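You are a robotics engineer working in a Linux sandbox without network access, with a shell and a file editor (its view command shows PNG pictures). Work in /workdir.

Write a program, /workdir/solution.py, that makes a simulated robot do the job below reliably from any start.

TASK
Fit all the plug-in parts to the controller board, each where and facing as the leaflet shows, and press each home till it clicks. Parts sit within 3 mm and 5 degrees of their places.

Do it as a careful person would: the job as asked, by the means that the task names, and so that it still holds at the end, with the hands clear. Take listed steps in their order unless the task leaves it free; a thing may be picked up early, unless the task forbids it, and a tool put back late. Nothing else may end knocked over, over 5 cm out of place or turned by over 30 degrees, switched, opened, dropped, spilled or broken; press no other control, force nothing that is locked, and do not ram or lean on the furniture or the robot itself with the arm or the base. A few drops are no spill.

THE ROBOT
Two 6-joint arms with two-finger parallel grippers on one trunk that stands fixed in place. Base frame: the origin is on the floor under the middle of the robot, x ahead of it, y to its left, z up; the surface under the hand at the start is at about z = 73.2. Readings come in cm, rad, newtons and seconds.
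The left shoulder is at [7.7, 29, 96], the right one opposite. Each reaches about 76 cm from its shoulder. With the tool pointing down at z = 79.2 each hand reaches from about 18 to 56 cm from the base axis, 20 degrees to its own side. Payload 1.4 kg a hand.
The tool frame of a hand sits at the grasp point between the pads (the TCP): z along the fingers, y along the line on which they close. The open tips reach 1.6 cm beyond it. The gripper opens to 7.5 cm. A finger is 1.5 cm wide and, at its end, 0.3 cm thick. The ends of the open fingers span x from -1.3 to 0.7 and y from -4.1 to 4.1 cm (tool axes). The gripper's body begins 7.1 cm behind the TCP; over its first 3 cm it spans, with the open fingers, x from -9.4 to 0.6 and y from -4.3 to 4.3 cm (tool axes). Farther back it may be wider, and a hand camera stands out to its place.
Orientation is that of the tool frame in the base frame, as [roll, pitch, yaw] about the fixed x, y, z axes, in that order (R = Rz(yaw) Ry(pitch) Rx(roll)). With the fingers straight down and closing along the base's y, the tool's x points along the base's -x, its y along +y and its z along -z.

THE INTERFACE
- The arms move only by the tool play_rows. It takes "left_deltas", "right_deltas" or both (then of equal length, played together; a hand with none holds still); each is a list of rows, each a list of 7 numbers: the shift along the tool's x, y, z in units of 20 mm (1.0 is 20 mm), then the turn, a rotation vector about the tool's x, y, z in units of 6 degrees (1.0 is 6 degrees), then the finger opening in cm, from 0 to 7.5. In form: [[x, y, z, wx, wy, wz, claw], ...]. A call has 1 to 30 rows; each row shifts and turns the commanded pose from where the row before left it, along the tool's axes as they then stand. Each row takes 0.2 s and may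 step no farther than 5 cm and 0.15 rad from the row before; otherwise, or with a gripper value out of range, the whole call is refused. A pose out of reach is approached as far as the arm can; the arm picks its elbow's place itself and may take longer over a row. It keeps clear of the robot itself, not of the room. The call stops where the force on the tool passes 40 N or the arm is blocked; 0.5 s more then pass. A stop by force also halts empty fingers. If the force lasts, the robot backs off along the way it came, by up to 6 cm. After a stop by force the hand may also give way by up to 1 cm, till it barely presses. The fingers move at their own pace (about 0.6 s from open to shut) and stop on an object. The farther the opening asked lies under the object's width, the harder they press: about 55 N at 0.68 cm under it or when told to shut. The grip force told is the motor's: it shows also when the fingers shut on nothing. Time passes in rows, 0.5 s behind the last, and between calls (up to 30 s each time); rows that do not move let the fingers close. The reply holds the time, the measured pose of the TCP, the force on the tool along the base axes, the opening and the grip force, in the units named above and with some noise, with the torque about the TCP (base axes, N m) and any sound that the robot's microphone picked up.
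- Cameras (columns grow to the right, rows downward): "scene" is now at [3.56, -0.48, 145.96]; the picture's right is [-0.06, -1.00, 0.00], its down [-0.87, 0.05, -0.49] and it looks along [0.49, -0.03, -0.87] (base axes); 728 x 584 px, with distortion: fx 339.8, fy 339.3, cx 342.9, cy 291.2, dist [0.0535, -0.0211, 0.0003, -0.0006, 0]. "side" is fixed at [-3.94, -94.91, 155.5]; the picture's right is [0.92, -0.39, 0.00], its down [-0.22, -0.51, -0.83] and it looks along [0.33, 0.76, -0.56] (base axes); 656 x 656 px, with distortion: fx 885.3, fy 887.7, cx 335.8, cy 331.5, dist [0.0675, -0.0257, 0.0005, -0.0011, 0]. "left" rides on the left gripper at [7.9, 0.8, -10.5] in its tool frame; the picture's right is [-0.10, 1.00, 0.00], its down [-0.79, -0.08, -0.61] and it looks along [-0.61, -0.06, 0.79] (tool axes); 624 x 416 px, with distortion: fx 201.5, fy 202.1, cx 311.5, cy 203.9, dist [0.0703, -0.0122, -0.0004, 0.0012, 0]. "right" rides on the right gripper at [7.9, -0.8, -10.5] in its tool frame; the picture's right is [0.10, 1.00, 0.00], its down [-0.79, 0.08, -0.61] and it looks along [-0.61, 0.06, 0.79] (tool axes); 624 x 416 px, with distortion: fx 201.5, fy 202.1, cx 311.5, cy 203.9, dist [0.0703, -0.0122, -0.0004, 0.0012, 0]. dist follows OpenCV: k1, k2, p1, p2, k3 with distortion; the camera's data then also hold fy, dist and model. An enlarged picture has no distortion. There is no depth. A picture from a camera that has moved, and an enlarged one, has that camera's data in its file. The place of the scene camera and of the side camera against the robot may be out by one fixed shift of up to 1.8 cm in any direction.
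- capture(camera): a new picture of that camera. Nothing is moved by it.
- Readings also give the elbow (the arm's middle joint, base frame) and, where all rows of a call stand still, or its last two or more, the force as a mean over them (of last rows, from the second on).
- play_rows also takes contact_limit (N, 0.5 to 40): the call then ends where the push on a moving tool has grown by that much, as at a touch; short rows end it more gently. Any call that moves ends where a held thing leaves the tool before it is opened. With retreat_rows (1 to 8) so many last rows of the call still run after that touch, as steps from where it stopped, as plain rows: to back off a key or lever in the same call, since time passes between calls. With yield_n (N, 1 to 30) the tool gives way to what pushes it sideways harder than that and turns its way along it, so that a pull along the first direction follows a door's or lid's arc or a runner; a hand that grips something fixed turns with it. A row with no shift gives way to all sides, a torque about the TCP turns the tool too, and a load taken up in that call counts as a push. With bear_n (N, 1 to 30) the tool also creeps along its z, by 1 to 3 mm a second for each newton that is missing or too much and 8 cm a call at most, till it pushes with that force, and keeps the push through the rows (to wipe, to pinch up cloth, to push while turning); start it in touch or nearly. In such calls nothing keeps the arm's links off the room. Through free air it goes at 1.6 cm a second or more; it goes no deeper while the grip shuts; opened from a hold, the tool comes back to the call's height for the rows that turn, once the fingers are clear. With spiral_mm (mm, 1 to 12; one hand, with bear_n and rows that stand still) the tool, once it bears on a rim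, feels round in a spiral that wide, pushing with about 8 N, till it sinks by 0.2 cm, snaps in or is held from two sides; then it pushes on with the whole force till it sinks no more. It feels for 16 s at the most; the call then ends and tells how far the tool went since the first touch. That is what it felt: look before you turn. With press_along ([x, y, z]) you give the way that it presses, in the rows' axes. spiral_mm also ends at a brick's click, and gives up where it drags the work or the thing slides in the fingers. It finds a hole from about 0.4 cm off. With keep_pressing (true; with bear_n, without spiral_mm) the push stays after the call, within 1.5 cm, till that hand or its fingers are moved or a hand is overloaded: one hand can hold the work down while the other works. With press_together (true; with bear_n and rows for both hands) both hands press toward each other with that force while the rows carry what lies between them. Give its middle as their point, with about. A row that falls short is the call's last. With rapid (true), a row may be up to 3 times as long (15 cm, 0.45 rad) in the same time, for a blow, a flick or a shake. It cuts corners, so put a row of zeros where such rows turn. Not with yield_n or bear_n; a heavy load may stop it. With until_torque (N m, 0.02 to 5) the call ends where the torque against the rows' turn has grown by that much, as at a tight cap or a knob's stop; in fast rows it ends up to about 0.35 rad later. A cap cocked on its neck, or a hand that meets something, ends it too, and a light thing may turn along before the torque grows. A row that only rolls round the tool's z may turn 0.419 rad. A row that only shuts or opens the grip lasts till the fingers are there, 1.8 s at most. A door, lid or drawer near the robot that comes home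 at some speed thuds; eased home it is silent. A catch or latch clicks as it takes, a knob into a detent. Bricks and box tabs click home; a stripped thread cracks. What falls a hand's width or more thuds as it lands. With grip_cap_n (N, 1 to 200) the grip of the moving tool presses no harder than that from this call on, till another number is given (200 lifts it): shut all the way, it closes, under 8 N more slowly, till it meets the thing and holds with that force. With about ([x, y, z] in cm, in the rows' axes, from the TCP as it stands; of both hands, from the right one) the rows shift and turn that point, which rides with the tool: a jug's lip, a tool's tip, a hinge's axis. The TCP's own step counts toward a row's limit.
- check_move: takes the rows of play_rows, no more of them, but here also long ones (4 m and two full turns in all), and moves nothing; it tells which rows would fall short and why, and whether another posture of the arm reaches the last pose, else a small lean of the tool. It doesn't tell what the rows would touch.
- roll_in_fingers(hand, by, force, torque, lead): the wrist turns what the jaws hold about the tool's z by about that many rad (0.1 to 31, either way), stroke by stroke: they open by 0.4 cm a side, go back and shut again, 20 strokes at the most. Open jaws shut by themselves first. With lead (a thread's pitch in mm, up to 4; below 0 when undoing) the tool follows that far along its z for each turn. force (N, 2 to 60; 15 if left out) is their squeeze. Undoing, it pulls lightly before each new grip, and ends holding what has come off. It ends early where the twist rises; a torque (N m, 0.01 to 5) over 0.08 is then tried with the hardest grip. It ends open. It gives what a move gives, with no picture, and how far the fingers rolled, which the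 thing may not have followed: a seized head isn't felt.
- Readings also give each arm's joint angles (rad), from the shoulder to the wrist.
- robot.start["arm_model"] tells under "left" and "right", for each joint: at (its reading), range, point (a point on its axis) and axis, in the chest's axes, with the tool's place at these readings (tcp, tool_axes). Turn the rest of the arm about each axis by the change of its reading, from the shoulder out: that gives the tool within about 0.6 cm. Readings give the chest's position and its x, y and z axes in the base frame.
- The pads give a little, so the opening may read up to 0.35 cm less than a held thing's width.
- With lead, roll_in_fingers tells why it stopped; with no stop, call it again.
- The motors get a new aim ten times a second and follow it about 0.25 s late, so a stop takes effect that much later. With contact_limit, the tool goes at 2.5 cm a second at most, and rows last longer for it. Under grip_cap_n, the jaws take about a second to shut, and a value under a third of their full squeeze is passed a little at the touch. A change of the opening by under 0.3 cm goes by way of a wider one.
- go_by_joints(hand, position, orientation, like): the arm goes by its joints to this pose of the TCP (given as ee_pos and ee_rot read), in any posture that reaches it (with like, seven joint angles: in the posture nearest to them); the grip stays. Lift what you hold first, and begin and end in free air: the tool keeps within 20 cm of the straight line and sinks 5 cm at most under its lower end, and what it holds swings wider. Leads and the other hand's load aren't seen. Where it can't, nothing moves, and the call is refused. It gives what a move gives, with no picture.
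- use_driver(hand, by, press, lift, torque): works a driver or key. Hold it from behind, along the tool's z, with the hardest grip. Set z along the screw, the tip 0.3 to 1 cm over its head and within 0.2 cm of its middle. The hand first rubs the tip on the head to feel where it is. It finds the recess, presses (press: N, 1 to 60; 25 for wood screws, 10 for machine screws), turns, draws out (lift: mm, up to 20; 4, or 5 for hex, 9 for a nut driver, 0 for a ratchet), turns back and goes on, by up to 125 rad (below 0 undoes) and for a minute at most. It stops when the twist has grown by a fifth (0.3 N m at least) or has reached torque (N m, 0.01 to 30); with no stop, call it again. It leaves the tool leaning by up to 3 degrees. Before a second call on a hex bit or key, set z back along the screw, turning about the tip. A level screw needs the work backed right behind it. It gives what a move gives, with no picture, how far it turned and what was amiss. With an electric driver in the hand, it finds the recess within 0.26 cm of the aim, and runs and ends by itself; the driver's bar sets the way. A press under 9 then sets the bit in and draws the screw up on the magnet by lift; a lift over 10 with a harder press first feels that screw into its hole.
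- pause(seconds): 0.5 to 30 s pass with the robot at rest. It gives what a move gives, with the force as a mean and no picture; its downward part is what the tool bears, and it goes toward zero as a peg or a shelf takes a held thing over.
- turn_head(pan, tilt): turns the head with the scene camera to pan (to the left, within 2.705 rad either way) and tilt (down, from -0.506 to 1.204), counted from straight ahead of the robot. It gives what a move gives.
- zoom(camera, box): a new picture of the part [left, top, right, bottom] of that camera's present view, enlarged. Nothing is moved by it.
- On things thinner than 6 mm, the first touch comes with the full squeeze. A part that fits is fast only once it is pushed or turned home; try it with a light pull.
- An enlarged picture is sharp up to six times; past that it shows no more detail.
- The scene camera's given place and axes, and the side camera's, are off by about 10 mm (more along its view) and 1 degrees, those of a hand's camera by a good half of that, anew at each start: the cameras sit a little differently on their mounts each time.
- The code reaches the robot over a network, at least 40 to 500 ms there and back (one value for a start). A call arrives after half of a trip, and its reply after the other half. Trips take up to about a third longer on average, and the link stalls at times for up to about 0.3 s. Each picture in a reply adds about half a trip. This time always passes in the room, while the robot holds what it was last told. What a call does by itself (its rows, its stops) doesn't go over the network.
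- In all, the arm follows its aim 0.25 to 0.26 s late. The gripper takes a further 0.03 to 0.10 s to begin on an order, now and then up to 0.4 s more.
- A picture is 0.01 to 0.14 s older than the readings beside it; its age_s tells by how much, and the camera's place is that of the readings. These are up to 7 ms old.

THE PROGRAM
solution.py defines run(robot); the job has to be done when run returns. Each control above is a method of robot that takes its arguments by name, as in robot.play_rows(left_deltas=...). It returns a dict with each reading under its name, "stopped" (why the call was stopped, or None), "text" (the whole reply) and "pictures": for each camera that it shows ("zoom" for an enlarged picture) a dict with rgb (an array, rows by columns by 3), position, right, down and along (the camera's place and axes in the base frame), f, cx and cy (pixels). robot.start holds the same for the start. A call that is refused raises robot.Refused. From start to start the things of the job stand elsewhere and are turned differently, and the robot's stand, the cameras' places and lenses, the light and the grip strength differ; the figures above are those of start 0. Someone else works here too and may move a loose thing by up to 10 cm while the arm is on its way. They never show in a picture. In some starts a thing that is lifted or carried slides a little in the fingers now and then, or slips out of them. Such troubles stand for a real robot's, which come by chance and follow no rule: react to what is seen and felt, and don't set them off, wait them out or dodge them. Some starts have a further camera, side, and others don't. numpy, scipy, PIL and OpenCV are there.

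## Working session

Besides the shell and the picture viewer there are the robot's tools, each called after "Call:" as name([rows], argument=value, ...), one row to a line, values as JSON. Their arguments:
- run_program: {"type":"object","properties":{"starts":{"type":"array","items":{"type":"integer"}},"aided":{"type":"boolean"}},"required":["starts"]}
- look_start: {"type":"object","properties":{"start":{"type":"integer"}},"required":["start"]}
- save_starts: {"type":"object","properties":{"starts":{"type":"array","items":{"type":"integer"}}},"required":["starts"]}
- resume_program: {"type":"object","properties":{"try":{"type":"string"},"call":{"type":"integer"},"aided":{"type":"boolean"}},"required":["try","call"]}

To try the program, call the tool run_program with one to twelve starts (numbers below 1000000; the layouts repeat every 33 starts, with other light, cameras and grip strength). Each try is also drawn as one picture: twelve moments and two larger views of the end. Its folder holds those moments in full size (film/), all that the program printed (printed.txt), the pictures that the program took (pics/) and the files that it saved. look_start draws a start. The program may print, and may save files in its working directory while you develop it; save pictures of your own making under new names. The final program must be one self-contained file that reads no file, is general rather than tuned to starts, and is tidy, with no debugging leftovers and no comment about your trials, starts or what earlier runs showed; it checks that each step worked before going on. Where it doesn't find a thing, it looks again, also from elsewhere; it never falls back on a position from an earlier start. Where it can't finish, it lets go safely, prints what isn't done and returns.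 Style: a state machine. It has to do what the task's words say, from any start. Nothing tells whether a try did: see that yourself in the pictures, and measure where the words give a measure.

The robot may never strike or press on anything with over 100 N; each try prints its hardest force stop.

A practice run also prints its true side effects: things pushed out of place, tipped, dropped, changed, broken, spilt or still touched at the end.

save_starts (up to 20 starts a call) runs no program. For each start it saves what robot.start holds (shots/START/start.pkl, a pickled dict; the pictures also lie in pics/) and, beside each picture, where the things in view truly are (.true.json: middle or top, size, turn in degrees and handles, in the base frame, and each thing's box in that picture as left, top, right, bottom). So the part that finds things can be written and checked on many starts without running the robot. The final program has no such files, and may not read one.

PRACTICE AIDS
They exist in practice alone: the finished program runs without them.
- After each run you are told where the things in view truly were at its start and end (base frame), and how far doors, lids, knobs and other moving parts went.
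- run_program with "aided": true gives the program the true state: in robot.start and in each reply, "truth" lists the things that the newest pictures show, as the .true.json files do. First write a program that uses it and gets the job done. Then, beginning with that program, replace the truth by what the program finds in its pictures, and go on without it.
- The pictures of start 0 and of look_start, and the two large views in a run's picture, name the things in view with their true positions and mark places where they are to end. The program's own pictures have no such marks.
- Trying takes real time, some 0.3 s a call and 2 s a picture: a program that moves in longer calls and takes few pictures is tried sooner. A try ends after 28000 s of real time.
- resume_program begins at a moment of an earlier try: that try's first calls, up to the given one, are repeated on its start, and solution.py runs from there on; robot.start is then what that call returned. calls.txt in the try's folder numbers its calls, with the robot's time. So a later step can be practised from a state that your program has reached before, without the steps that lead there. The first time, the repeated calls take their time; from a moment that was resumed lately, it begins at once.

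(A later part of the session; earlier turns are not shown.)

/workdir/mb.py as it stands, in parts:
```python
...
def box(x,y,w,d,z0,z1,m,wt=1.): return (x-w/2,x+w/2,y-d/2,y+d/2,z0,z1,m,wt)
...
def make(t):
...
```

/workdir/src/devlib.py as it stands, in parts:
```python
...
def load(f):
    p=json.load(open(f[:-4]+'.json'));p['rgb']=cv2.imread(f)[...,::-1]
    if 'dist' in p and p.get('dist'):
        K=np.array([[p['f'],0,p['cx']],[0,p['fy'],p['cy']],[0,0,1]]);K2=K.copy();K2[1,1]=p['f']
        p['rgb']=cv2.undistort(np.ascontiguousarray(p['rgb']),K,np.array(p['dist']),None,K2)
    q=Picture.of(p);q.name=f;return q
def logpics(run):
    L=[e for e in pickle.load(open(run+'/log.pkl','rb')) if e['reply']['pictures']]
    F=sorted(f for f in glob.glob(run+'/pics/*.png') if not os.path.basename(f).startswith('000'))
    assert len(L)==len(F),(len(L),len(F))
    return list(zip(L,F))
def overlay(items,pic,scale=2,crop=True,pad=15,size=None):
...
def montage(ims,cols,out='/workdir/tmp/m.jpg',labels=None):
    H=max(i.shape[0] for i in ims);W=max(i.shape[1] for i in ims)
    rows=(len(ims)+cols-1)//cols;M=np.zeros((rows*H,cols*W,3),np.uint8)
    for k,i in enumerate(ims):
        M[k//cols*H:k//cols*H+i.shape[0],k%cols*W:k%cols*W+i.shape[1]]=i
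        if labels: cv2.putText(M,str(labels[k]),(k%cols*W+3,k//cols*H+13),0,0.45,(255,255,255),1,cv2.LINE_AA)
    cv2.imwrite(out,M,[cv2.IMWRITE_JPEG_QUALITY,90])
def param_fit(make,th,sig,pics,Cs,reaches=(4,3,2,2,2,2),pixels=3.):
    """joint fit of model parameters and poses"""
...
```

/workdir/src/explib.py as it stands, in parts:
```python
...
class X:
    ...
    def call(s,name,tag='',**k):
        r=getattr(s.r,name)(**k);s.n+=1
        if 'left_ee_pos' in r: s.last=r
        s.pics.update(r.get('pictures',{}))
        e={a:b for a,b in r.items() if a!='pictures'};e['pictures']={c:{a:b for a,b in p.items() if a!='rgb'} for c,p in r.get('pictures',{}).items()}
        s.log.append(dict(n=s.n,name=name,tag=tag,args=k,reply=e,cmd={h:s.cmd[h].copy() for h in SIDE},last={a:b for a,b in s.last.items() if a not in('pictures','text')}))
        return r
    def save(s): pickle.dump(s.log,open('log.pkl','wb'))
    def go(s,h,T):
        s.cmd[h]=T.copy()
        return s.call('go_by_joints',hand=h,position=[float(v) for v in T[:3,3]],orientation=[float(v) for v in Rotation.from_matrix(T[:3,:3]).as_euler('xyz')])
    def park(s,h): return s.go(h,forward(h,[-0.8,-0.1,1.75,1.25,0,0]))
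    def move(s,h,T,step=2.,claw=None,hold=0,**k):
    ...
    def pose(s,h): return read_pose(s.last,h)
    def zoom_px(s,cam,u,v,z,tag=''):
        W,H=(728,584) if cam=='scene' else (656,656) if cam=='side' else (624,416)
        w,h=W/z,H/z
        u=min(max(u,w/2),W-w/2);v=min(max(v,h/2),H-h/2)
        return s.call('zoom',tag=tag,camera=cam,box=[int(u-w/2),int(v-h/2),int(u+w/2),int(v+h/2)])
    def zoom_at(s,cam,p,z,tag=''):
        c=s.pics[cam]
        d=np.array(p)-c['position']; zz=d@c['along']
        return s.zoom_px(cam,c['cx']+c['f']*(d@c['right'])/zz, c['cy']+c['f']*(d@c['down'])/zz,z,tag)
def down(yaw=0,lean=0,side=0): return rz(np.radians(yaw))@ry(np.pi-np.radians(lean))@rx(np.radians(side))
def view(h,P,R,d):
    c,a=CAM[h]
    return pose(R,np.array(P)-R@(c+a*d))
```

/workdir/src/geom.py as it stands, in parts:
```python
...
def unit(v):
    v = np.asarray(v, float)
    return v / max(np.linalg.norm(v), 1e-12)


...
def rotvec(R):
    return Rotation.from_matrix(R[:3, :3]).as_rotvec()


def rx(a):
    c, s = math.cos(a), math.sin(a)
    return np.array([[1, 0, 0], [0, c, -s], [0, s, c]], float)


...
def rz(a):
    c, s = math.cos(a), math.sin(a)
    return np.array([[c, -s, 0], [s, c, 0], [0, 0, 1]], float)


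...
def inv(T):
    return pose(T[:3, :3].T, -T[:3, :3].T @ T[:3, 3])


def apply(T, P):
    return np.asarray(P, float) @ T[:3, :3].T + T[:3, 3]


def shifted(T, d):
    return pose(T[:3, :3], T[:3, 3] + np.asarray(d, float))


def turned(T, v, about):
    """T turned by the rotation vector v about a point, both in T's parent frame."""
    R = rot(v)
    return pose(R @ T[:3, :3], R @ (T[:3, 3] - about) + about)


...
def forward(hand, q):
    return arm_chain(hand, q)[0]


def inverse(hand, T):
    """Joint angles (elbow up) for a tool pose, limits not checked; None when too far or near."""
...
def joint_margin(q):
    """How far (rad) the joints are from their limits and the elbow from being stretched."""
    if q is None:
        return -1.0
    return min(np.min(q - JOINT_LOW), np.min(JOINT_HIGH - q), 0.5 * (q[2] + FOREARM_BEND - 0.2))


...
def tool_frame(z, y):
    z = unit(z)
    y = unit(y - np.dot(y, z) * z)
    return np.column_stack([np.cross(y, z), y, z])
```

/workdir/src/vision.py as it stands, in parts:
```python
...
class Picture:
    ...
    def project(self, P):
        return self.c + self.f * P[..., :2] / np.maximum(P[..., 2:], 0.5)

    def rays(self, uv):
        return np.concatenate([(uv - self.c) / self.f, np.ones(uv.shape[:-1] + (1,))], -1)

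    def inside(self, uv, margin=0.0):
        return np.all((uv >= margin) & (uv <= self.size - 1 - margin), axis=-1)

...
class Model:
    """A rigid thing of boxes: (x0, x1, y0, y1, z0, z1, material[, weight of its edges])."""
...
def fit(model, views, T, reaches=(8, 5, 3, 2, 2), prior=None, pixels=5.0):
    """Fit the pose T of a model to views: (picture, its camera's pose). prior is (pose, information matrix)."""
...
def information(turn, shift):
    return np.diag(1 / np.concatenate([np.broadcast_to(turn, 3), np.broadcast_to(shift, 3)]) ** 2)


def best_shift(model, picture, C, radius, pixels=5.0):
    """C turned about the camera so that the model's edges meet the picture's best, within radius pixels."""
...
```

View /workdir/tmp/m.jpg

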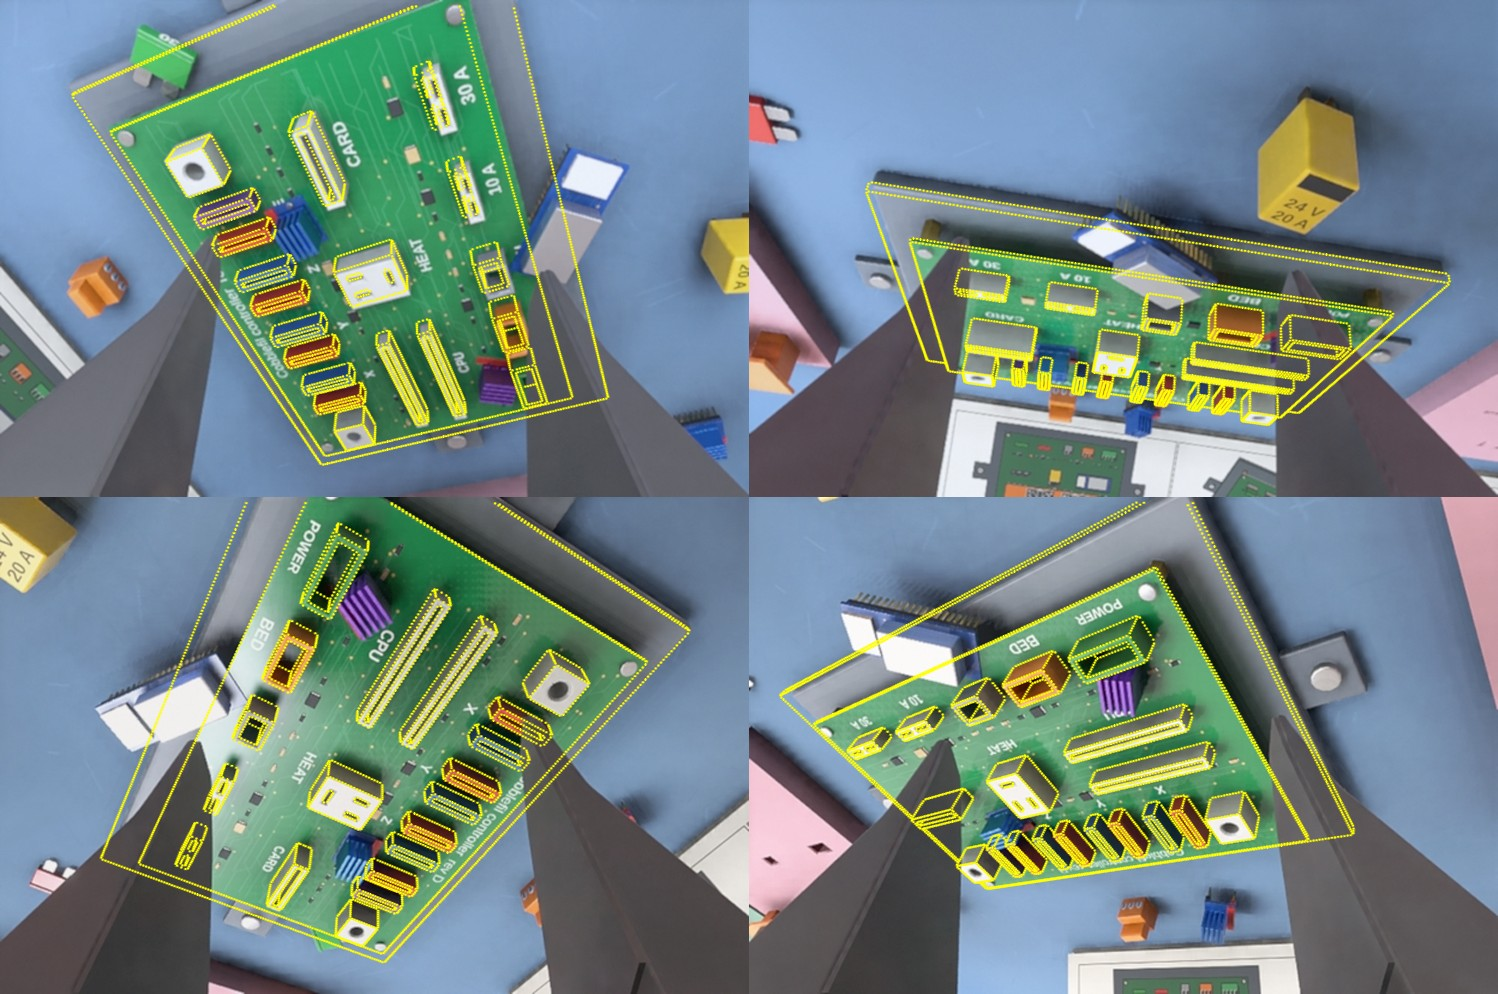

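```bash
cd /workdir; cat >> src/vision.py <<'E'


def find_near(model, picture, C, radius, turns=(0.0,), prior=None, pixels=5.0):
    """The best fit around a roughly known pose C in the camera, tried at several turns about the line of sight."""
    best = None
    for angle in turns:
        centre = apply(C, model.centre)
        start = best_shift(model, picture, turned(C, angle * unit(centre), centre), radius, pixels)
        first = min(12.0, max(3.0, 0.06 * model.radius * picture.f / centre[2]))
        got = fit(model, [(picture, np.eye(4))], start, (first, 0.7 * first, 0.5 * first, 2.5, 2, 2),
                  None if prior is None else (start, prior), pixels)
        if best is None or got.support > best.support:
            best = got
    return best
E
cat > mb2.py <<'E'
from mb import *
th,F,Cs=pickle.load(open('tmp/board.pkl','rb'));m=make(th)
pics=[load(f) for f in F];B=pose(rz(-np.pi/2),[48.28,-.4,74.3]);Cs=[]
for p in pics:
    r=find_near(m,p,inv(p.T)@B,70,(-.1,-.05,0,.05,.1));Cs.append(r.T);print(p.name[-12:],round(r.support,2),r.count,(p.T@r.T)[:3,3],np.degrees(rotvec(p.T@r.T@inv(B))))
th,Cs=param_fit(make,th,{'*':.1,'dp':0},pics,Cs)
th,Cs=param_fit(make,th,{'*':.1,'dp':0},pics,Cs)
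pickle.dump((th,F,Cs),open('tmp/board2.pkl','wb'))
E
python3 mb2.py
cat > mp.py <<'E'
from mb import *
def driver(t,c='blue'):
    g=type('g',(),t)
    B=[box(0,0,g.W,g.L,g.z2,g.z3,c),(-g.W/2,g.rx,-g.L/2,g.L/2,g.z3,g.z4,'red'),(g.hx0,g.hx1,g.hy0,g.hy1,g.z3,g.zb,c)]
    for s,m in((-1,'red'),(1,'black')):
        B.append(box(s*.635,0,.25,g.L,g.z1,g.z2,m))
        for i in range(8): B.append(box(s*.635,(i-3.5)*.254,.064,.064,0,g.z1,'gold',.4))
    for i in range(5):
        x=g.hx0+g.ft/2+i*(g.hx1-g.hx0-g.ft)/4;B.append((x-g.ft/2,x+g.ft/2,g.hy0,g.hy1,g.zb,g.H,c))
    return Model(B)
def relay(t):
    g=type('g',(),t)
    B=[box(0,0,g.W,g.L,g.z1,g.H,'yellow'),box(0,g.sy,g.sw,g.sd,g.H-.1,g.H+.004,'black')]
    for s in(-1,1):B.append(box(s*g.bx,g.by,.08,g.bw,0,g.z1,'gold',.5))
    B.append(box(0,-g.by2,g.bw2,.08,0,g.z1,'gold',.5))
    return Model(B)
def plug(t,n,c):
    g=type('g',(),t)
    B=[box(0,0,n*.508+g.dw,g.L,g.z1,g.H,c),box(0,g.ty,n*.508+g.dt,g.td,0,g.z1,c)]
    for i in range(n):
        x=(i-(n-1)/2)*.508
        B.append(box(x,g.sy,g.sw,g.sd,g.H-.1,g.H+.004,'black'))
        B.append(box(x,-g.L/2,.3,.04,g.sz-.15,g.sz+.15,'silver',.1))
    return Model(B)
def fuse(t,c='red'):
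    g=type('g',(),t)
    B=[box(0,0,g.W,g.T,g.z1,g.z2,c),box(0,0,g.W2,g.T2,g.z2,g.H,c)]
    for s in(-1,1):B.append(box(s*g.bx,0,g.bw,.065,0,g.z1,'silver'))
    return Model(B)
def cpu(t):
    g=type('g',(),t)
    B=[box(0,0,g.L,g.W,g.z2,g.z3,'blue'),(g.sx0,g.sx1,-g.sw/2,g.sw/2,g.z3,g.H,'silver'),(g.ax0,g.ax1,-g.aw/2,g.aw/2,g.z3,g.az,'white')]
    for s in(-1,1):
        B.append(box(0,s*.889,g.hl,.25,g.z1,g.z2,'black'))
        for i in range(19): B.append(box((i-9)*.254,s*.889,.064,.064,0,g.z1,'gold',.3))
    return Model(B)
def card(t):
    g=type('g',(),t)
    return Model([box(0,0,g.W,g.T,0,g.H,'black'),(-g.lw/2,g.lw/2,-g.T/2-.004,0,g.l0,g.l1,'white')])
def bridge(t):
    g=type('g',(),t)
    B=[box(0,0,g.L,g.W,g.z2,g.z3,'orange')]
    for s in(-1,1):
        B+=[box(s*g.lx,g.ly,g.lw,g.ld,g.z1,g.z2,'orange'),box(s*7,g.ly,.5,.5,0,g.z1,'orange',.3),box(s*g.fx,g.fy,g.fw,g.fw,g.z3,g.H,'black'),box(s*g.fx,g.fy,1.2,1.2,g.z3,g.H+.004,'white',0)]
    return Model(B)
J={'driver':(driver,dict(W=1.52,L=2.03,z1=.6,z2=.85,z3=1.01,z4=1.17,rx=-.45,hx0=-.42,hx1=.62,hy0=-.65,hy1=.65,zb=1.25,ft=.1,H=2.3),(36.1,13.1,73.2),-87,{'L':0}),
'relay':(relay,dict(W=1.56,L=2.26,z1=.8,H=3.4,sy=.75,sw=1.2,sd=.45,bx=.4,by=.5,bw=.5,by2=.7,bw2=.5),(34.2,1.8,73.2),76,{'H':0}),
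'green':(lambda t:plug(t,4,'green'),dict(dw=.1,L=1.5,z1=.85,H=2.1,ty=.1,dt=-.1,td=.6,sy=.3,sw=.34,sd=.5,sz=1.6),(37.1,-22.4,73.2),-21,{'L':0}),
'grey':(lambda t:plug(t,2,'grey'),dict(dw=.1,L=1.5,z1=.85,H=2.1,ty=.1,dt=-.1,td=.6,sy=.3,sw=.34,sd=.5,sz=1.6),(29.4,-14.1,73.2),-58,{'L':0}),
'fuse':(fuse,dict(W=1.8,T=.42,z1=.68,z2=1.72,H=1.9,W2=1.9,T2=.52,bx=.46,bw=.52),(38.2,-14.7,73.4),-4,{'W2':0}),
'cpu':(cpu,dict(L=5.1,W=2.1,z1=.6,z2=.85,z3=1.01,H=1.8,sx0=-2.1,sx1=.8,sw=1.6,ax0=1.1,ax1=2.4,aw=1.6,az=1.3,hl=4.85),(40.1,-1.6,74.3),-126,{'L':0}),
'card':(card,dict(W=2.4,T=.21,H=3.2,lw=2,l0=1.2,l1=2.95),(54.8,28,73.4),-90,{'W':0,'H':0}),
'bridge':(bridge,dict(L=15.4,W=4.4,z1=.9,z2=2.8,z3=3.1,H=4.1,lx=7,ly=0,lw=1.2,ld=2.2,fx=2.5,fy=0,fw=4),(54.1,-26,73.8),-90,{'L':0})}
if __name__=='__main__':
  LP=logpics('runs/008_start0');out=[];lab=[]
  for name in sys.argv[1:]:
    mk,th,p0,yaw,fix=J[name];m=mk(th)
    T=pose(rz(np.radians(yaw)),p0)
    pics=[load(f) for e,f in LP if e['tag']==name and '166_' not in f];Cs=[]
    if name=='fuse':
        best=[]
        for y in range(0,360,90):
            R=rz(np.radians(yaw+y))@rx(np.radians(90));T=pose(R,p0-R@m.centre);best.append((sum(find_near(m,p,inv(p.T)@T,110).support for p in pics[:3]),y,T))
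        T=max(best,key=lambda b:b[0])[2]
    for k in range(2):
        m=mk(th);Cs=[];ss=[]
        for p in pics:
            r=find_near(m,p,inv(p.T)@T,110,(-.08,0,.08),information(.06,[5,5,.5]));Cs.append(r.T);ss.append(r.support)
        print(name,np.round(ss,2))
        th,Cs=param_fit(mk,th,{'*':.1,**fix},pics,Cs,(5,4,3,2,2,2))
    m=mk(th);out+=[overlay([(m,C)],p,size=260) for p,C in list(zip(pics,Cs))[:6]];out+=[out[-1]*0]*(-len(out)%6)
  montage(out,6)
E
python3 mp.py driver relay green grey fuse
```

```text
007_zoom.png 0.7 1877 [47.95  -1.93  74.698] [ 1.067  2.345 -6.362]
010_zoom.png 0.78 1784 [47.511 -1.117 74.788] [ 0.681  2.099 -5.211]
013_zoom.png 0.73 1817 [46.89  -1.056 74.874] [ 0.656  2.546 -4.585]
017_zoom.png 0.55 1871 [47.669 -2.3   74.969] [ 1.51   1.205 -6.392]
020_zoom.png 0.55 1689 [48.247 -1.735 74.631] [ 2.676  1.755 -4.156]
023_zoom.png 0.69 1766 [47.791 -1.998 74.381] [ 1.549  1.918 -4.786]
026_zoom.png 0.62 1820 [47.749  0.046 75.576] [ 2.944  3.817 -3.733]
077_zoom.png 0.65 1895 [47.738 -1.898 74.724] [-1.507 -0.412 -1.027]
080_zoom.png 0.67 1812 [47.05  -2.023 74.722] [-0.622 -0.99  -2.945]
083_zoom.png 0.72 1965 [47.722 -2.087 74.758] [-1.841 -0.493 -1.193]
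087_zoom.png 0.53 1687 [47.807 -3.017 75.248] [-1.43  -0.713 -2.336]
090_zoom.png 0.67 1966 [46.439 -3.143 75.252] [-1.812 -0.858 -3.758]
093_zoom.png 0.63 1774 [48.15  -0.997 74.837] [ 0.421 -0.907  0.131]
009_zoom.png 0.81 2545 [48.423 -0.413 74.135] [ 0.275 -0.887  0.425]
W=17.992(8) D=12.276(10) py=-0.279(9) PW=20.890(14) PD=14.805(15) pz=0.863(12) postx=7.007(3) dy=3.619(4) postw=1.408(4) posth=1.156(5) dr=0.638(1) dw=0.544(3) dl=2.255(6) dh=0.783(4) diw=0.188(4) dil=1.882(18) cx=-5.007(5) cy=-0.369(3) cr=0.888(1) cl=5.065(10) cw=0.547(3) ch=0.793(4) cil=4.771(27) ciw=0.169(6) hx=0.796(3) hy=-0.265(5) hw=1.720(6) hd=2.302(8) hh=1.058(5) hsx=0.410(11) hsy=0.467(27) hsw=0.206(18) hsl=0.568(49) hsy2=0.740(16) hsl2=0.654(71) kx=5.806(4) ky=-0.360(5) kl=2.804(8) kw=0.640(6) kh=1.339(6) kil=2.523(29) kiw=0.258(12) x4=-6.601(6) w4=2.366(9) x3=-3.410(5) w3=1.858(8) x2=-0.504(5) w2=1.344(8) ty=-4.570(5) td=1.027(4) th=1.069(5) twall=0.171(4) f1=3.001(6) f2=6.408(6) fy=-4.558(5) fl=1.864(7) fw=0.525(4) fh=0.864(6) fil=1.604(25) fiw=0.212(10) fmid=0.255(24)
rms [0.29 0.28 0.28 0.34 0.35 0.33 0.3  0.26 0.28 0.28 0.33 0.28 0.3  0.27]
W=17.991(8) D=12.279(10) py=-0.249(8) PW=20.900(13) PD=14.829(14) pz=0.917(12) postx=7.007(3) dy=3.617(4) postw=1.409(4) posth=1.156(5) dr=0.638(1) dw=0.544(3) dl=2.256(6) dh=0.785(4) diw=0.188(4) dil=1.885(18) cx=-5.008(5) cy=-0.374(3) cr=0.888(1) cl=5.066(10) cw=0.548(3) ch=0.791(4) cil=4.771(27) ciw=0.169(6) hx=0.795(3) hy=-0.270(5) hw=1.720(6) hd=2.303(8) hh=1.057(5) hsx=0.410(11) hsy=0.451(25) hsw=0.207(18) hsl=0.540(46) hsy2=0.741(16) hsl2=0.673(70) kx=5.805(4) ky=-0.366(4) kl=2.804(8) kw=0.640(6) kh=1.338(6) kil=2.526(29) kiw=0.260(12) x4=-6.601(6) w4=2.366(9) x3=-3.410(5) w3=1.859(8) x2=-0.505(5) w2=1.343(8) ty=-4.576(5) td=1.027(4) th=1.064(5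) twall=0.171(4) f1=3.000(6) f2=6.407(6) fy=-4.566(5) fl=1.865(7) fw=0.526(4) fh=0.861(6) fil=1.605(24) fiw=0.212(10) fmid=0.254(24)
rms [0.28 0.28 0.28 0.35 0.36 0.33 0.3  0.26 0.28 0.28 0.34 0.28 0.3  0.26]
driver [0.63 0.66 0.78 0.51 0.78 0.71 0.62]
W=1.509(6) z1=0.614(11) z2=0.855(11) z3=1.021(12) z4=1.157(12) rx=-0.429(5) hx0=-0.403(4) hx1=0.694(4) hy0=-0.694(4) hy1=0.692(5) zb=1.341(15) ft=0.115(2) H=2.309(13)
rms [0.26 0.21 0.24 0.33 0.24 0.28 0.25]
driver [0.71 0.69 0.72 0.63 0.89 0.83 0.77]
W=1.515(6) z1=0.618(13) z2=0.859(13) z3=1.014(13) z4=1.149(14) rx=-0.421(5) hx0=-0.394(4) hx1=0.702(4) hy0=-0.695(4) hy1=0.685(5) zb=1.345(17) ft=0.114(2) H=2.336(15)
rms [0.29 0.24 0.25 0.33 0.25 0.3  0.26]
relay [0.46 0.41 0.42 0.76 0.74 0.61]
W=1.507(11) L=2.226(17) z1=0.910(16) sy=0.739(8) sw=1.350(15) sd=0.542(9) bx=0.407(9) by=0.581(14) bw=0.465(21) by2=0.671(27) bw2=0.518(55)
rms [0.29 0.24 0.25 0.2  0.26 0.26]
relay [0.71 0.69 0.86 0.99 0.81 0.84]
W=1.505(10) L=2.226(17) z1=0.922(14) sy=0.734(8) sw=1.352(14) sd=0.543(10) bx=0.407(9) by=0.593(13) bw=0.467(20) by2=0.628(21) bw2=0.552(60)
rms [0.28 0.27 0.25 0.21 0.27 0.25]
green [0.48 0.48 0.57 0.75 0.68 0.43 0.59]
dw=0.099(8) z1=0.773(11) H=2.075(12) ty=0.149(8) dt=-0.058(13) td=0.620(12) sy=0.330(3) sw=0.360(7) sd=0.528(5) sz=1.595(66)
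rms [0.24 0.34 0.26 0.23 0.24 0.27 0.28]
green [0.7  0.48 0.74 0.81 0.77 0.34 0.84]
dw=0.088(8) z1=0.773(12) H=2.074(13) ty=0.141(8) dt=-0.052(14) td=0.619(12) sy=0.333(3) sw=0.352(6) sd=0.527(6) sz=1.556(41)
rms [0.25 0.3  0.29 0.24 0.23 0.28 0.28]
grey [0.7  0.67 0.72 0.79 0.78]
dw=0.089(6) z1=0.820(15) H=2.086(18) ty=0.135(10) dt=-0.067(15) td=0.615(14) sy=0.342(5) sw=0.348(6) sd=0.529(7) sz=1.607(44)
rms [0.29 0.23 0.24 0.23 0.29]
grey [0.63 0.68 0.78 0.92 0.88]
dw=0.087(6) z1=0.818(15) H=2.082(18) ty=0.136(10) dt=-0.067(15) td=0.615(14) sy=0.341(5) sw=0.347(6) sd=0.529(7) sz=1.610(43)
rms [0.28 0.23 0.24 0.23 0.29]
fuse [0.65 0.69 0.53 0.74 0.64 0.57 0.67]
W=1.866(11) T=0.363(7) z1=0.668(8) z2=1.774(16) H=1.919(16) T2=0.516(9) bx=0.478(4) bw=0.508(7)
rms [0.26 0.23 0.25 0.24 0.27 0.22 0.29]
fuse [0.72 0.62 0.58 0.78 0.67 0.43 0.68]
W=1.874(13) T=0.390(9) z1=0.679(9) z2=1.826(18) H=1.946(18) T2=0.460(9) bx=0.482(4) bw=0.514(7)
rms [0.28 0.25 0.25 0.25 0.28 0.29 0.29]
```

View /workdir/tmp/m.jpg

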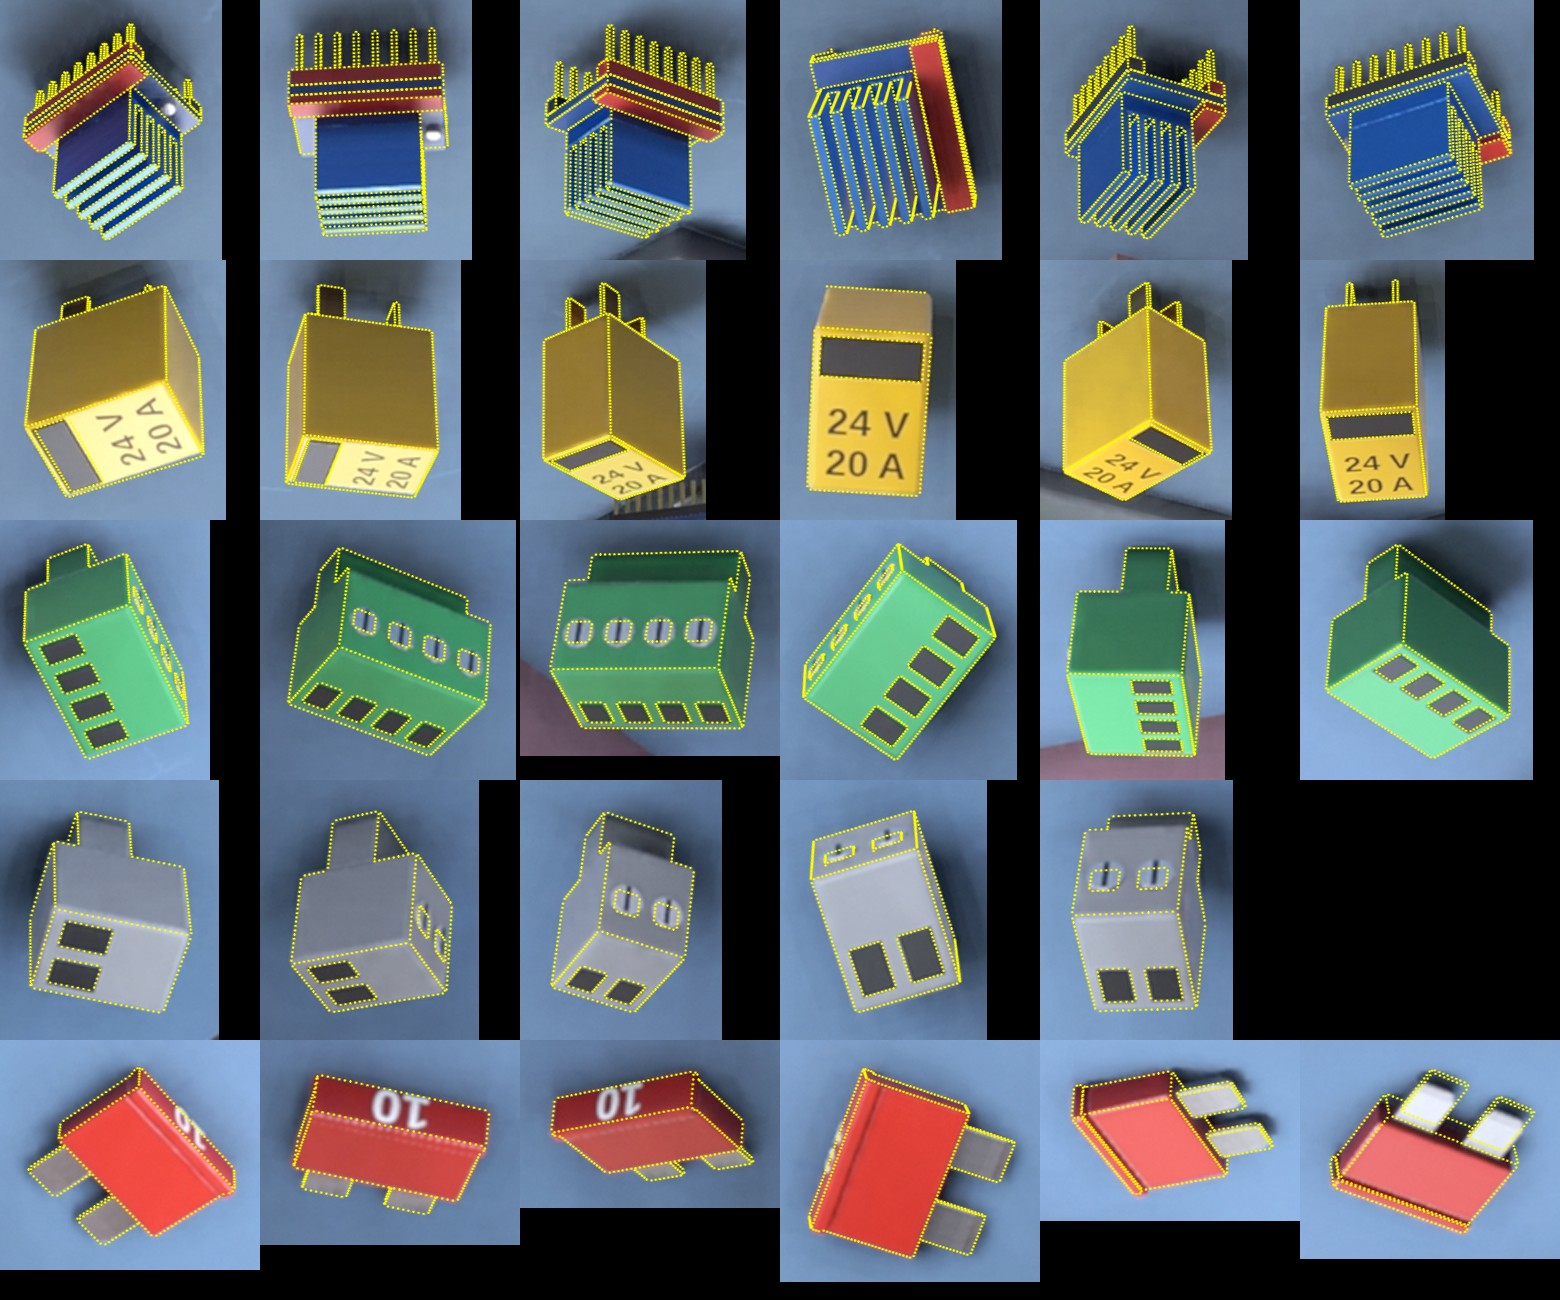

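```bash
cd /workdir; python3 mp.py cpu card bridge; cat > mh.py <<'E'
from mp import *
th,F,Cs=pickle.load(open('tmp/board2.pkl','rb'));pics=[load(f) for f in F]
views=[(p,inv(C)) for p,C in zip(pics,Cs)]
W=inv(pose(rz(-np.pi/2),[47.5,-.6,74.76]))
D=dict(W=1.515,L=2.03,z1=.61,z2=.86,z3=1.015,z4=1.15,rx=-.425,hx0=-.4,hx1=.7,hy0=-.69,hy1=.69,zb=1.34,ft=.114,H=2.32)
R=dict(W=1.505,L=2.226,z1=.92,H=3.4,sy=.735,sw=1.35,sd=.543,bx=.407,by=.59,bw=.467,by2=.63,bw2=.5)
P=dict(dw=.09,L=1.5,z1=.8,H=2.08,ty=.14,dt=-.06,td=.617,sy=.337,sw=.35,sd=.528,sz=1.6)
for name,m,c,R0 in(('relay',relay(R),(34.2,1.8,74.9),rz(np.radians(76))),('drv on board',driver(D),(49.2,-4.5,75.4),rz(np.radians(-175))),('purple on board',driver(D,'purple'),(44.2,5,75.3),rz(np.radians(64))),
   ('drv table',driver(D),(59.4,1.1,74.3),rz(np.radians(-116))),('cpu',cpu(J['cpu'][1]),(40.1,-1.6,75.2),rz(np.radians(-126))),('orange',plug(P,3,'orange'),(59.2,-3.9,74.2),rz(np.radians(-90))@ry(np.pi))):
    T=W@pose(R0,c-R0@m.centre);rays=[];V=[]
    for p,cam in views:
        C=inv(cam)@T
        if not p.inside(p.project(apply(C,m.centre)),15): continue
        r=find_near(m,p,C,30,(0,),information(.03,[5,5,.3]))
        if r.support>.5: rays.append((cam[:3,3],cam[:3,:3]@unit(apply(r.T,m.centre))));V.append((p,cam))
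    if len(V)<2: print(name,'few');continue
    A=sum(np.eye(3)-np.outer(d,d) for o,d in rays);b=sum((np.eye(3)-np.outer(d,d))@o for o,d in rays);x=np.linalg.solve(A,b)
    T=shifted(T,x-apply(T,m.centre));r=fit(m,V,T,(5,3,2,2,2))
    print(name,len(V),round(r.support,2),'centre in board',apply(r.T,m.centre),'truth',c,'foot',r.T[:3,3],np.degrees(rotvec(r.T@inv(T))))
E
python3 mh.py
```

```text
cpu [0.45 0.49 0.73 0.65 0.71]
W=2.100(11) z1=0.628(14) z2=0.864(14) z3=1.026(14) H=1.793(14) sx0=-2.008(7) sx1=0.781(7) sw=1.650(10) ax0=1.094(27) ax1=2.446(6) aw=1.585(11) az=1.216(15) hl=4.850(27)
rms [0.27 0.26 0.25 0.25 0.23]
cpu [0.44 0.57 0.84 0.77 0.81]
W=2.124(11) z1=0.624(13) z2=0.870(14) z3=1.030(14) H=1.789(14) sx0=-2.012(6) sx1=0.778(6) sw=1.672(9) ax0=1.124(39) ax1=2.443(7) aw=1.601(12) az=1.217(14) hl=4.837(25)
rms [0.24 0.25 0.24 0.25 0.23]
card [0.77 0.47 0.5  0.54 0.42]
T=0.206(4) lw=2.091(8) l0=1.329(24) l1=3.086(7)
rms [0.13 0.18 0.15 0.17 0.16]
card [0.81 0.69 0.69 0.63 0.71]
T=0.206(4) lw=2.093(8) l0=1.360(22) l1=3.088(7)
rms [0.13 0.17 0.14 0.18 0.15]
bridge [0.67 0.74 0.52 0.35 0.6 ]
W=4.311(19) z1=0.916(50) z2=2.773(48) z3=3.119(48) H=4.082(49) lx=7.056(19) ly=0.014(13) lw=1.300(35) ld=2.149(20) fx=2.610(7) fy=-0.006(10) fw=3.927(11)
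rms [0.26 0.24 0.25 0.28 0.21]
bridge [0.73 0.85 0.62 0.46 0.77]
W=4.307(19) z1=0.918(50) z2=2.770(48) z3=3.116(48) H=4.075(49) lx=7.055(19) ly=0.009(14) lw=1.324(33) ld=2.149(21) fx=2.615(7) fy=-0.002(9) fw=3.926(11)
rms [0.25 0.23 0.25 0.28 0.21]
relay 4 0.79 centre in board [ -2.805 -13.333  -0.327] truth (34.2, 1.8, 74.9) foot [ -2.815 -13.322  -2.029] [ 0.368  0.357 -0.811]
drv on board 4 0.58 centre in board [3.508 1.736 0.181] truth (49.2, -4.5, 75.4) foot [ 3.503  1.763 -0.978] [1.355 0.206 0.169]
purple on board few
drv table 4 0.65 centre in board [-2.111 11.936 -0.936] truth (59.4, 1.1, 74.3) foot [-2.125 11.951 -2.096] [0.75  0.684 0.195]
cpu 9 0.58 centre in board [ 0.591 -7.395 -0.059] truth (40.1, -1.6, 75.2) foot [ 0.579 -7.397 -0.959] [-0.146  0.797 -0.163]
orange 8 0.73 centre in board [ 2.875 11.656 -1.029] truth (59.2, -3.9, 74.2) foot [ 2.899 11.659  0.013] [0.367 1.326 0.813]
```

View /workdir/tmp/m.jpg

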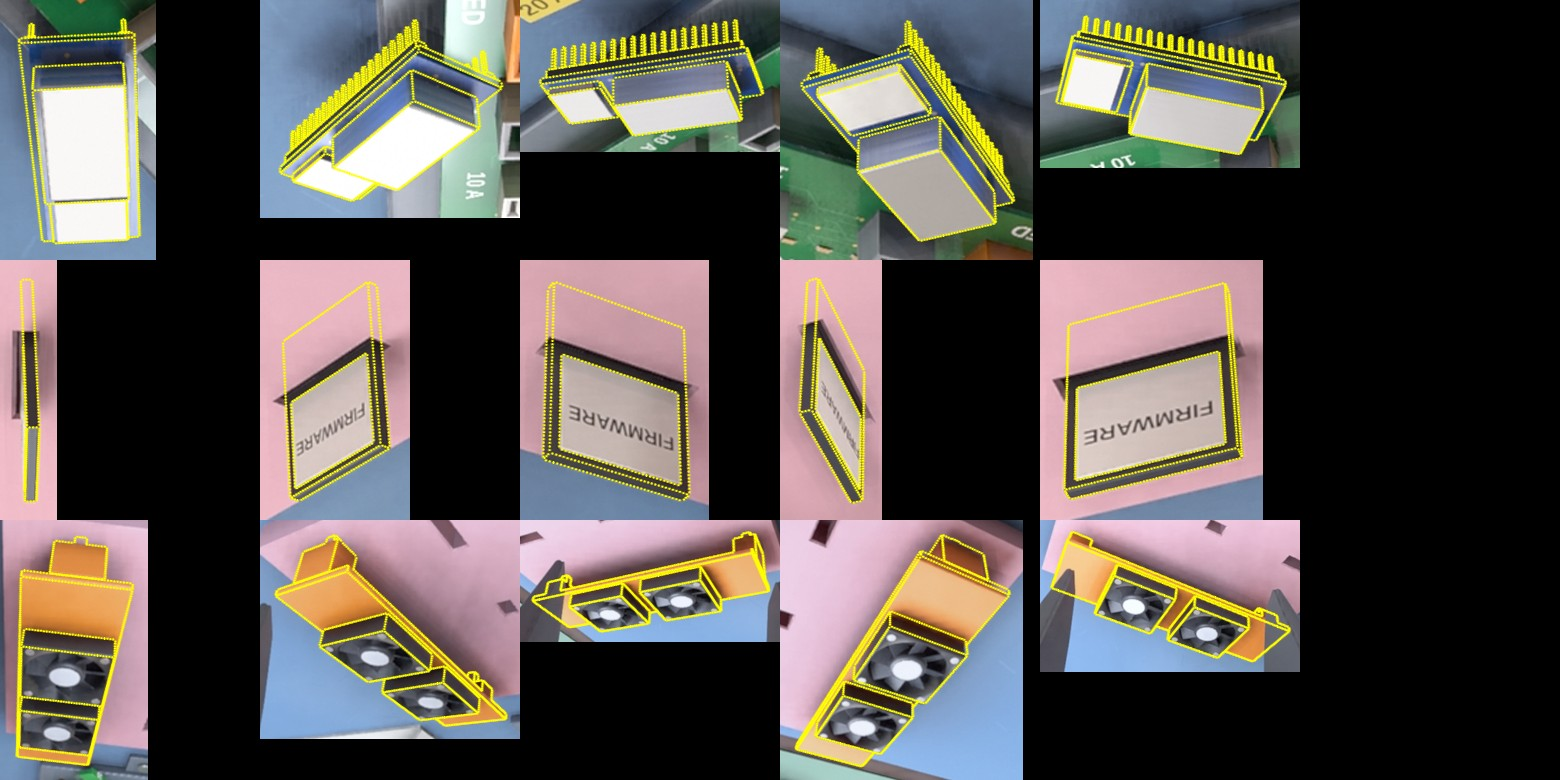

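```bash
cd /workdir
cat > solution.py <<'E'
import sys;sys.path.insert(0,'/workdir/src')
from explib import *
def run(robot):
    x=X(robot);rng=np.random.default_rng(1)
    x.park('left');x.park('right')
    x.call('turn_head',pan=0,tilt=1.05);x.call('capture',camera='scene')
    h='left'
    cam=np.array([3.56,-.48,146.])
    P=np.array([36,2,98.]);los=unit(P-cam);z=unit(np.cross(los,[1,0,0])*-1);z=z*np.sign(-z[1]);z=unit(np.array([.35,-1,.2]));z=unit(z-los*(z@los))
    for y in (los,-los,np.cross(z,los),-np.cross(z,los)):
        T=pose(tool_frame(z,y),P);print(inverse(h,T))
        if joint_margin(inverse(h,T))<0: continue
        x.go(h,T);x.move(h,T,hold=3,claw=7.5);x.zoom_at('scene',P-z*9,2.2,'grip');x.zoom_at('scene',P-z*2.5,4.5,'finger')
        x.move(h,T,hold=3,claw=0);x.zoom_at('scene',P-z*2.5,4.5,'shut');x.move(h,T,hold=3,claw=7.5)
    T=pose(down(0),[33,22,86]);x.go(h,T)
    for c in (7.5,5,3,1.5,0):
        x.move(h,T,hold=3,claw=c);x.zoom_px(h,312,225,3.5,'own')
    x.move(h,T,hold=3,claw=7.5)
    x.park(h)
    B=np.array([47.5,-.6,75.5])
    h='right';s=-1;k=0
    while k<26:
        T=view(h,B+rng.uniform(-2,2,3)*[1,1,0],down(rng.uniform(-70,120),rng.uniform(-25,35),rng.uniform(-25,25)),rng.uniform(23,30))
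        q=inverse(h,T)
        if joint_margin(q)<0.1 or T[2,3]<81 or abs(q[5])>1.7: continue
        try:x.go(h,T)
        except robot.Refused: continue
        x.move(h,T,hold=4);x.zoom_px(h,312,190,2.6,'board');k+=1
    T=view(h,B,down(10,10,0),25);x.go(h,T);q=inverse(h,T)
    for j in range(6):
        for d in (.06,.1,.03,-.06,-.1,-.03) if j>2 else (.04,.06,-.04,-.06):
            if j in (1,2): d=d-.02
            qq=q.copy();qq[j]+=d;x.move(h,forward(h,qq),hold=3);x.zoom_px(h,312,190,2.6,'step')
    x.park(h)
    x.save()
E
```

```text
(no output)
```

Call:
run_program(starts=[0])

```text
start 0: the program ran to its end; ended at 141 s after 157 calls; force stops 0; side effects: none; picture: runs/009_start0/film.png
truly, at the start (base frame, cm): stepper driver middle [36.1, 13.1, 74.3], turned -87.0 degrees; stepper driver middle [49.2, -4.5, 75.4], turned -175.0 degrees; stepper driver middle [59.4, 1.1, 74.3], turned -116.0 degrees; stepper driver middle [44.2, 5.0, 75.3], turned 64.0 degrees; processor module middle [40.1, -1.6, 75.2], turned -126.0 degrees; relay middle [34.2, 1.8, 74.9], turned 76.0 degrees; memory card middle [54.8, 28.0, 75.0], turned -90.0 degrees; terminal plug middle [37.1, -22.4, 74.2], turned -21.0 degrees; terminal plug middle [59.2, -3.9, 74.2], turned 90.0 degrees; terminal plug middle [29.4, -14.1, 74.2], turned -58.0 degrees; flat fuse middle [38.2, -14.7, 73.4], turned -4.0 degrees; flat fuse middle [51.3, -11.0, 74.2], turned -49.0 degrees; fan bridge middle [54.1, -26.0, 75.8], turned -90.0 degrees; nozzle pack middle [47.5, 44.5, 74.1], turned -170.0 degrees
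truly, at the end (base frame, cm): stepper driver middle [36.1, 13.1, 74.3], turned -87.0 degrees; stepper driver middle [49.2, -4.5, 75.4], turned -175.0 degrees; stepper driver middle [59.4, 1.1, 74.3], turned -116.0 degrees; stepper driver middle [44.2, 5.0, 75.3], turned 64.0 degrees; processor module middle [40.1, -1.6, 75.2], turned -126.0 degrees; relay middle [32.6, 2.5, 74.9], turned 70.0 degrees; memory card middle [54.8, 28.0, 75.0], turned -90.0 degrees; terminal plug middle [37.1, -22.4, 74.2], turned -21.0 degrees; terminal plug middle [59.2, -3.9, 74.2], turned 90.0 degrees; terminal plug middle [29.4, -14.1, 74.2], turned -58.0 degrees; flat fuse middle [38.2, -14.7, 73.4], turned -4.0 degrees; flat fuse middle [51.3, -11.0, 74.2], turned -49.0 degrees; fan bridge middle [54.1, -26.0, 75.8], turned -90.0 degrees; teal spares box right lid wing middle [36.8, 64.5, 73.3], turned to 0.0 degrees (shut 90.0, open 0.0); nozzle pack middle [47.5, 44.5, 74.1], turned -170.0 degrees; teal spares box lid flap middle [47.0, 56.0, 73.3], turned to 0.0 degrees (shut 90.0, open 0.0)
truly, parts that move: teal spares box right lid wing turns from 90 (shut) to 0 (open) degrees: 0 at the start, 0 to 0 on the way, 0 at the end; teal spares box lid flap turns from 90 (shut) to 0 (open) degrees: 0 at the start, 0 to 0 on the way, 0 at the end
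[ 0.37  0.49  2.55 -1.74 -0.84  1.2 ]
[ 0.59  0.69  2.71 -2.05 -0.62 -2.01]
[ 0.53  0.33  2.74 -1.73 -0.69 -0.42]
[ 0.43  0.78  2.53 -1.99 -0.78  2.75]
```

```bash
cd /workdir; python3 - <<'E'
import sys;sys.path.insert(0,'/workdir/src')
from devlib import *
LP=logpics('runs/009_start0')
F=[f for e,f in LP if e['tag'] in('grip','finger','shut')];print(F)
montage([cv2.resize(cv2.imread(f),None,fx=.72,fy=.72,interpolation=cv2.INTER_AREA) for f in F],3,labels=[f[-12:] for f in F])
F=[f for e,f in LP if e['tag'] in('own',)];print(F)
montage([(255*(cv2.imread(f)/255.)**.6).astype(np.uint8) for f in F[:1]+F[2:]],2,'tmp/m2.jpg')
E
```

```text
[]Traceback (most recent call last):
  File "<stdin>", line 5, in <module>
  File "/workdir/src/devlib.py", line 30, in montage
    H=max(i.shape[0] for i in ims);W=max(i.shape[1] for i in ims)
ValueError: max() iterable argument is empty
```

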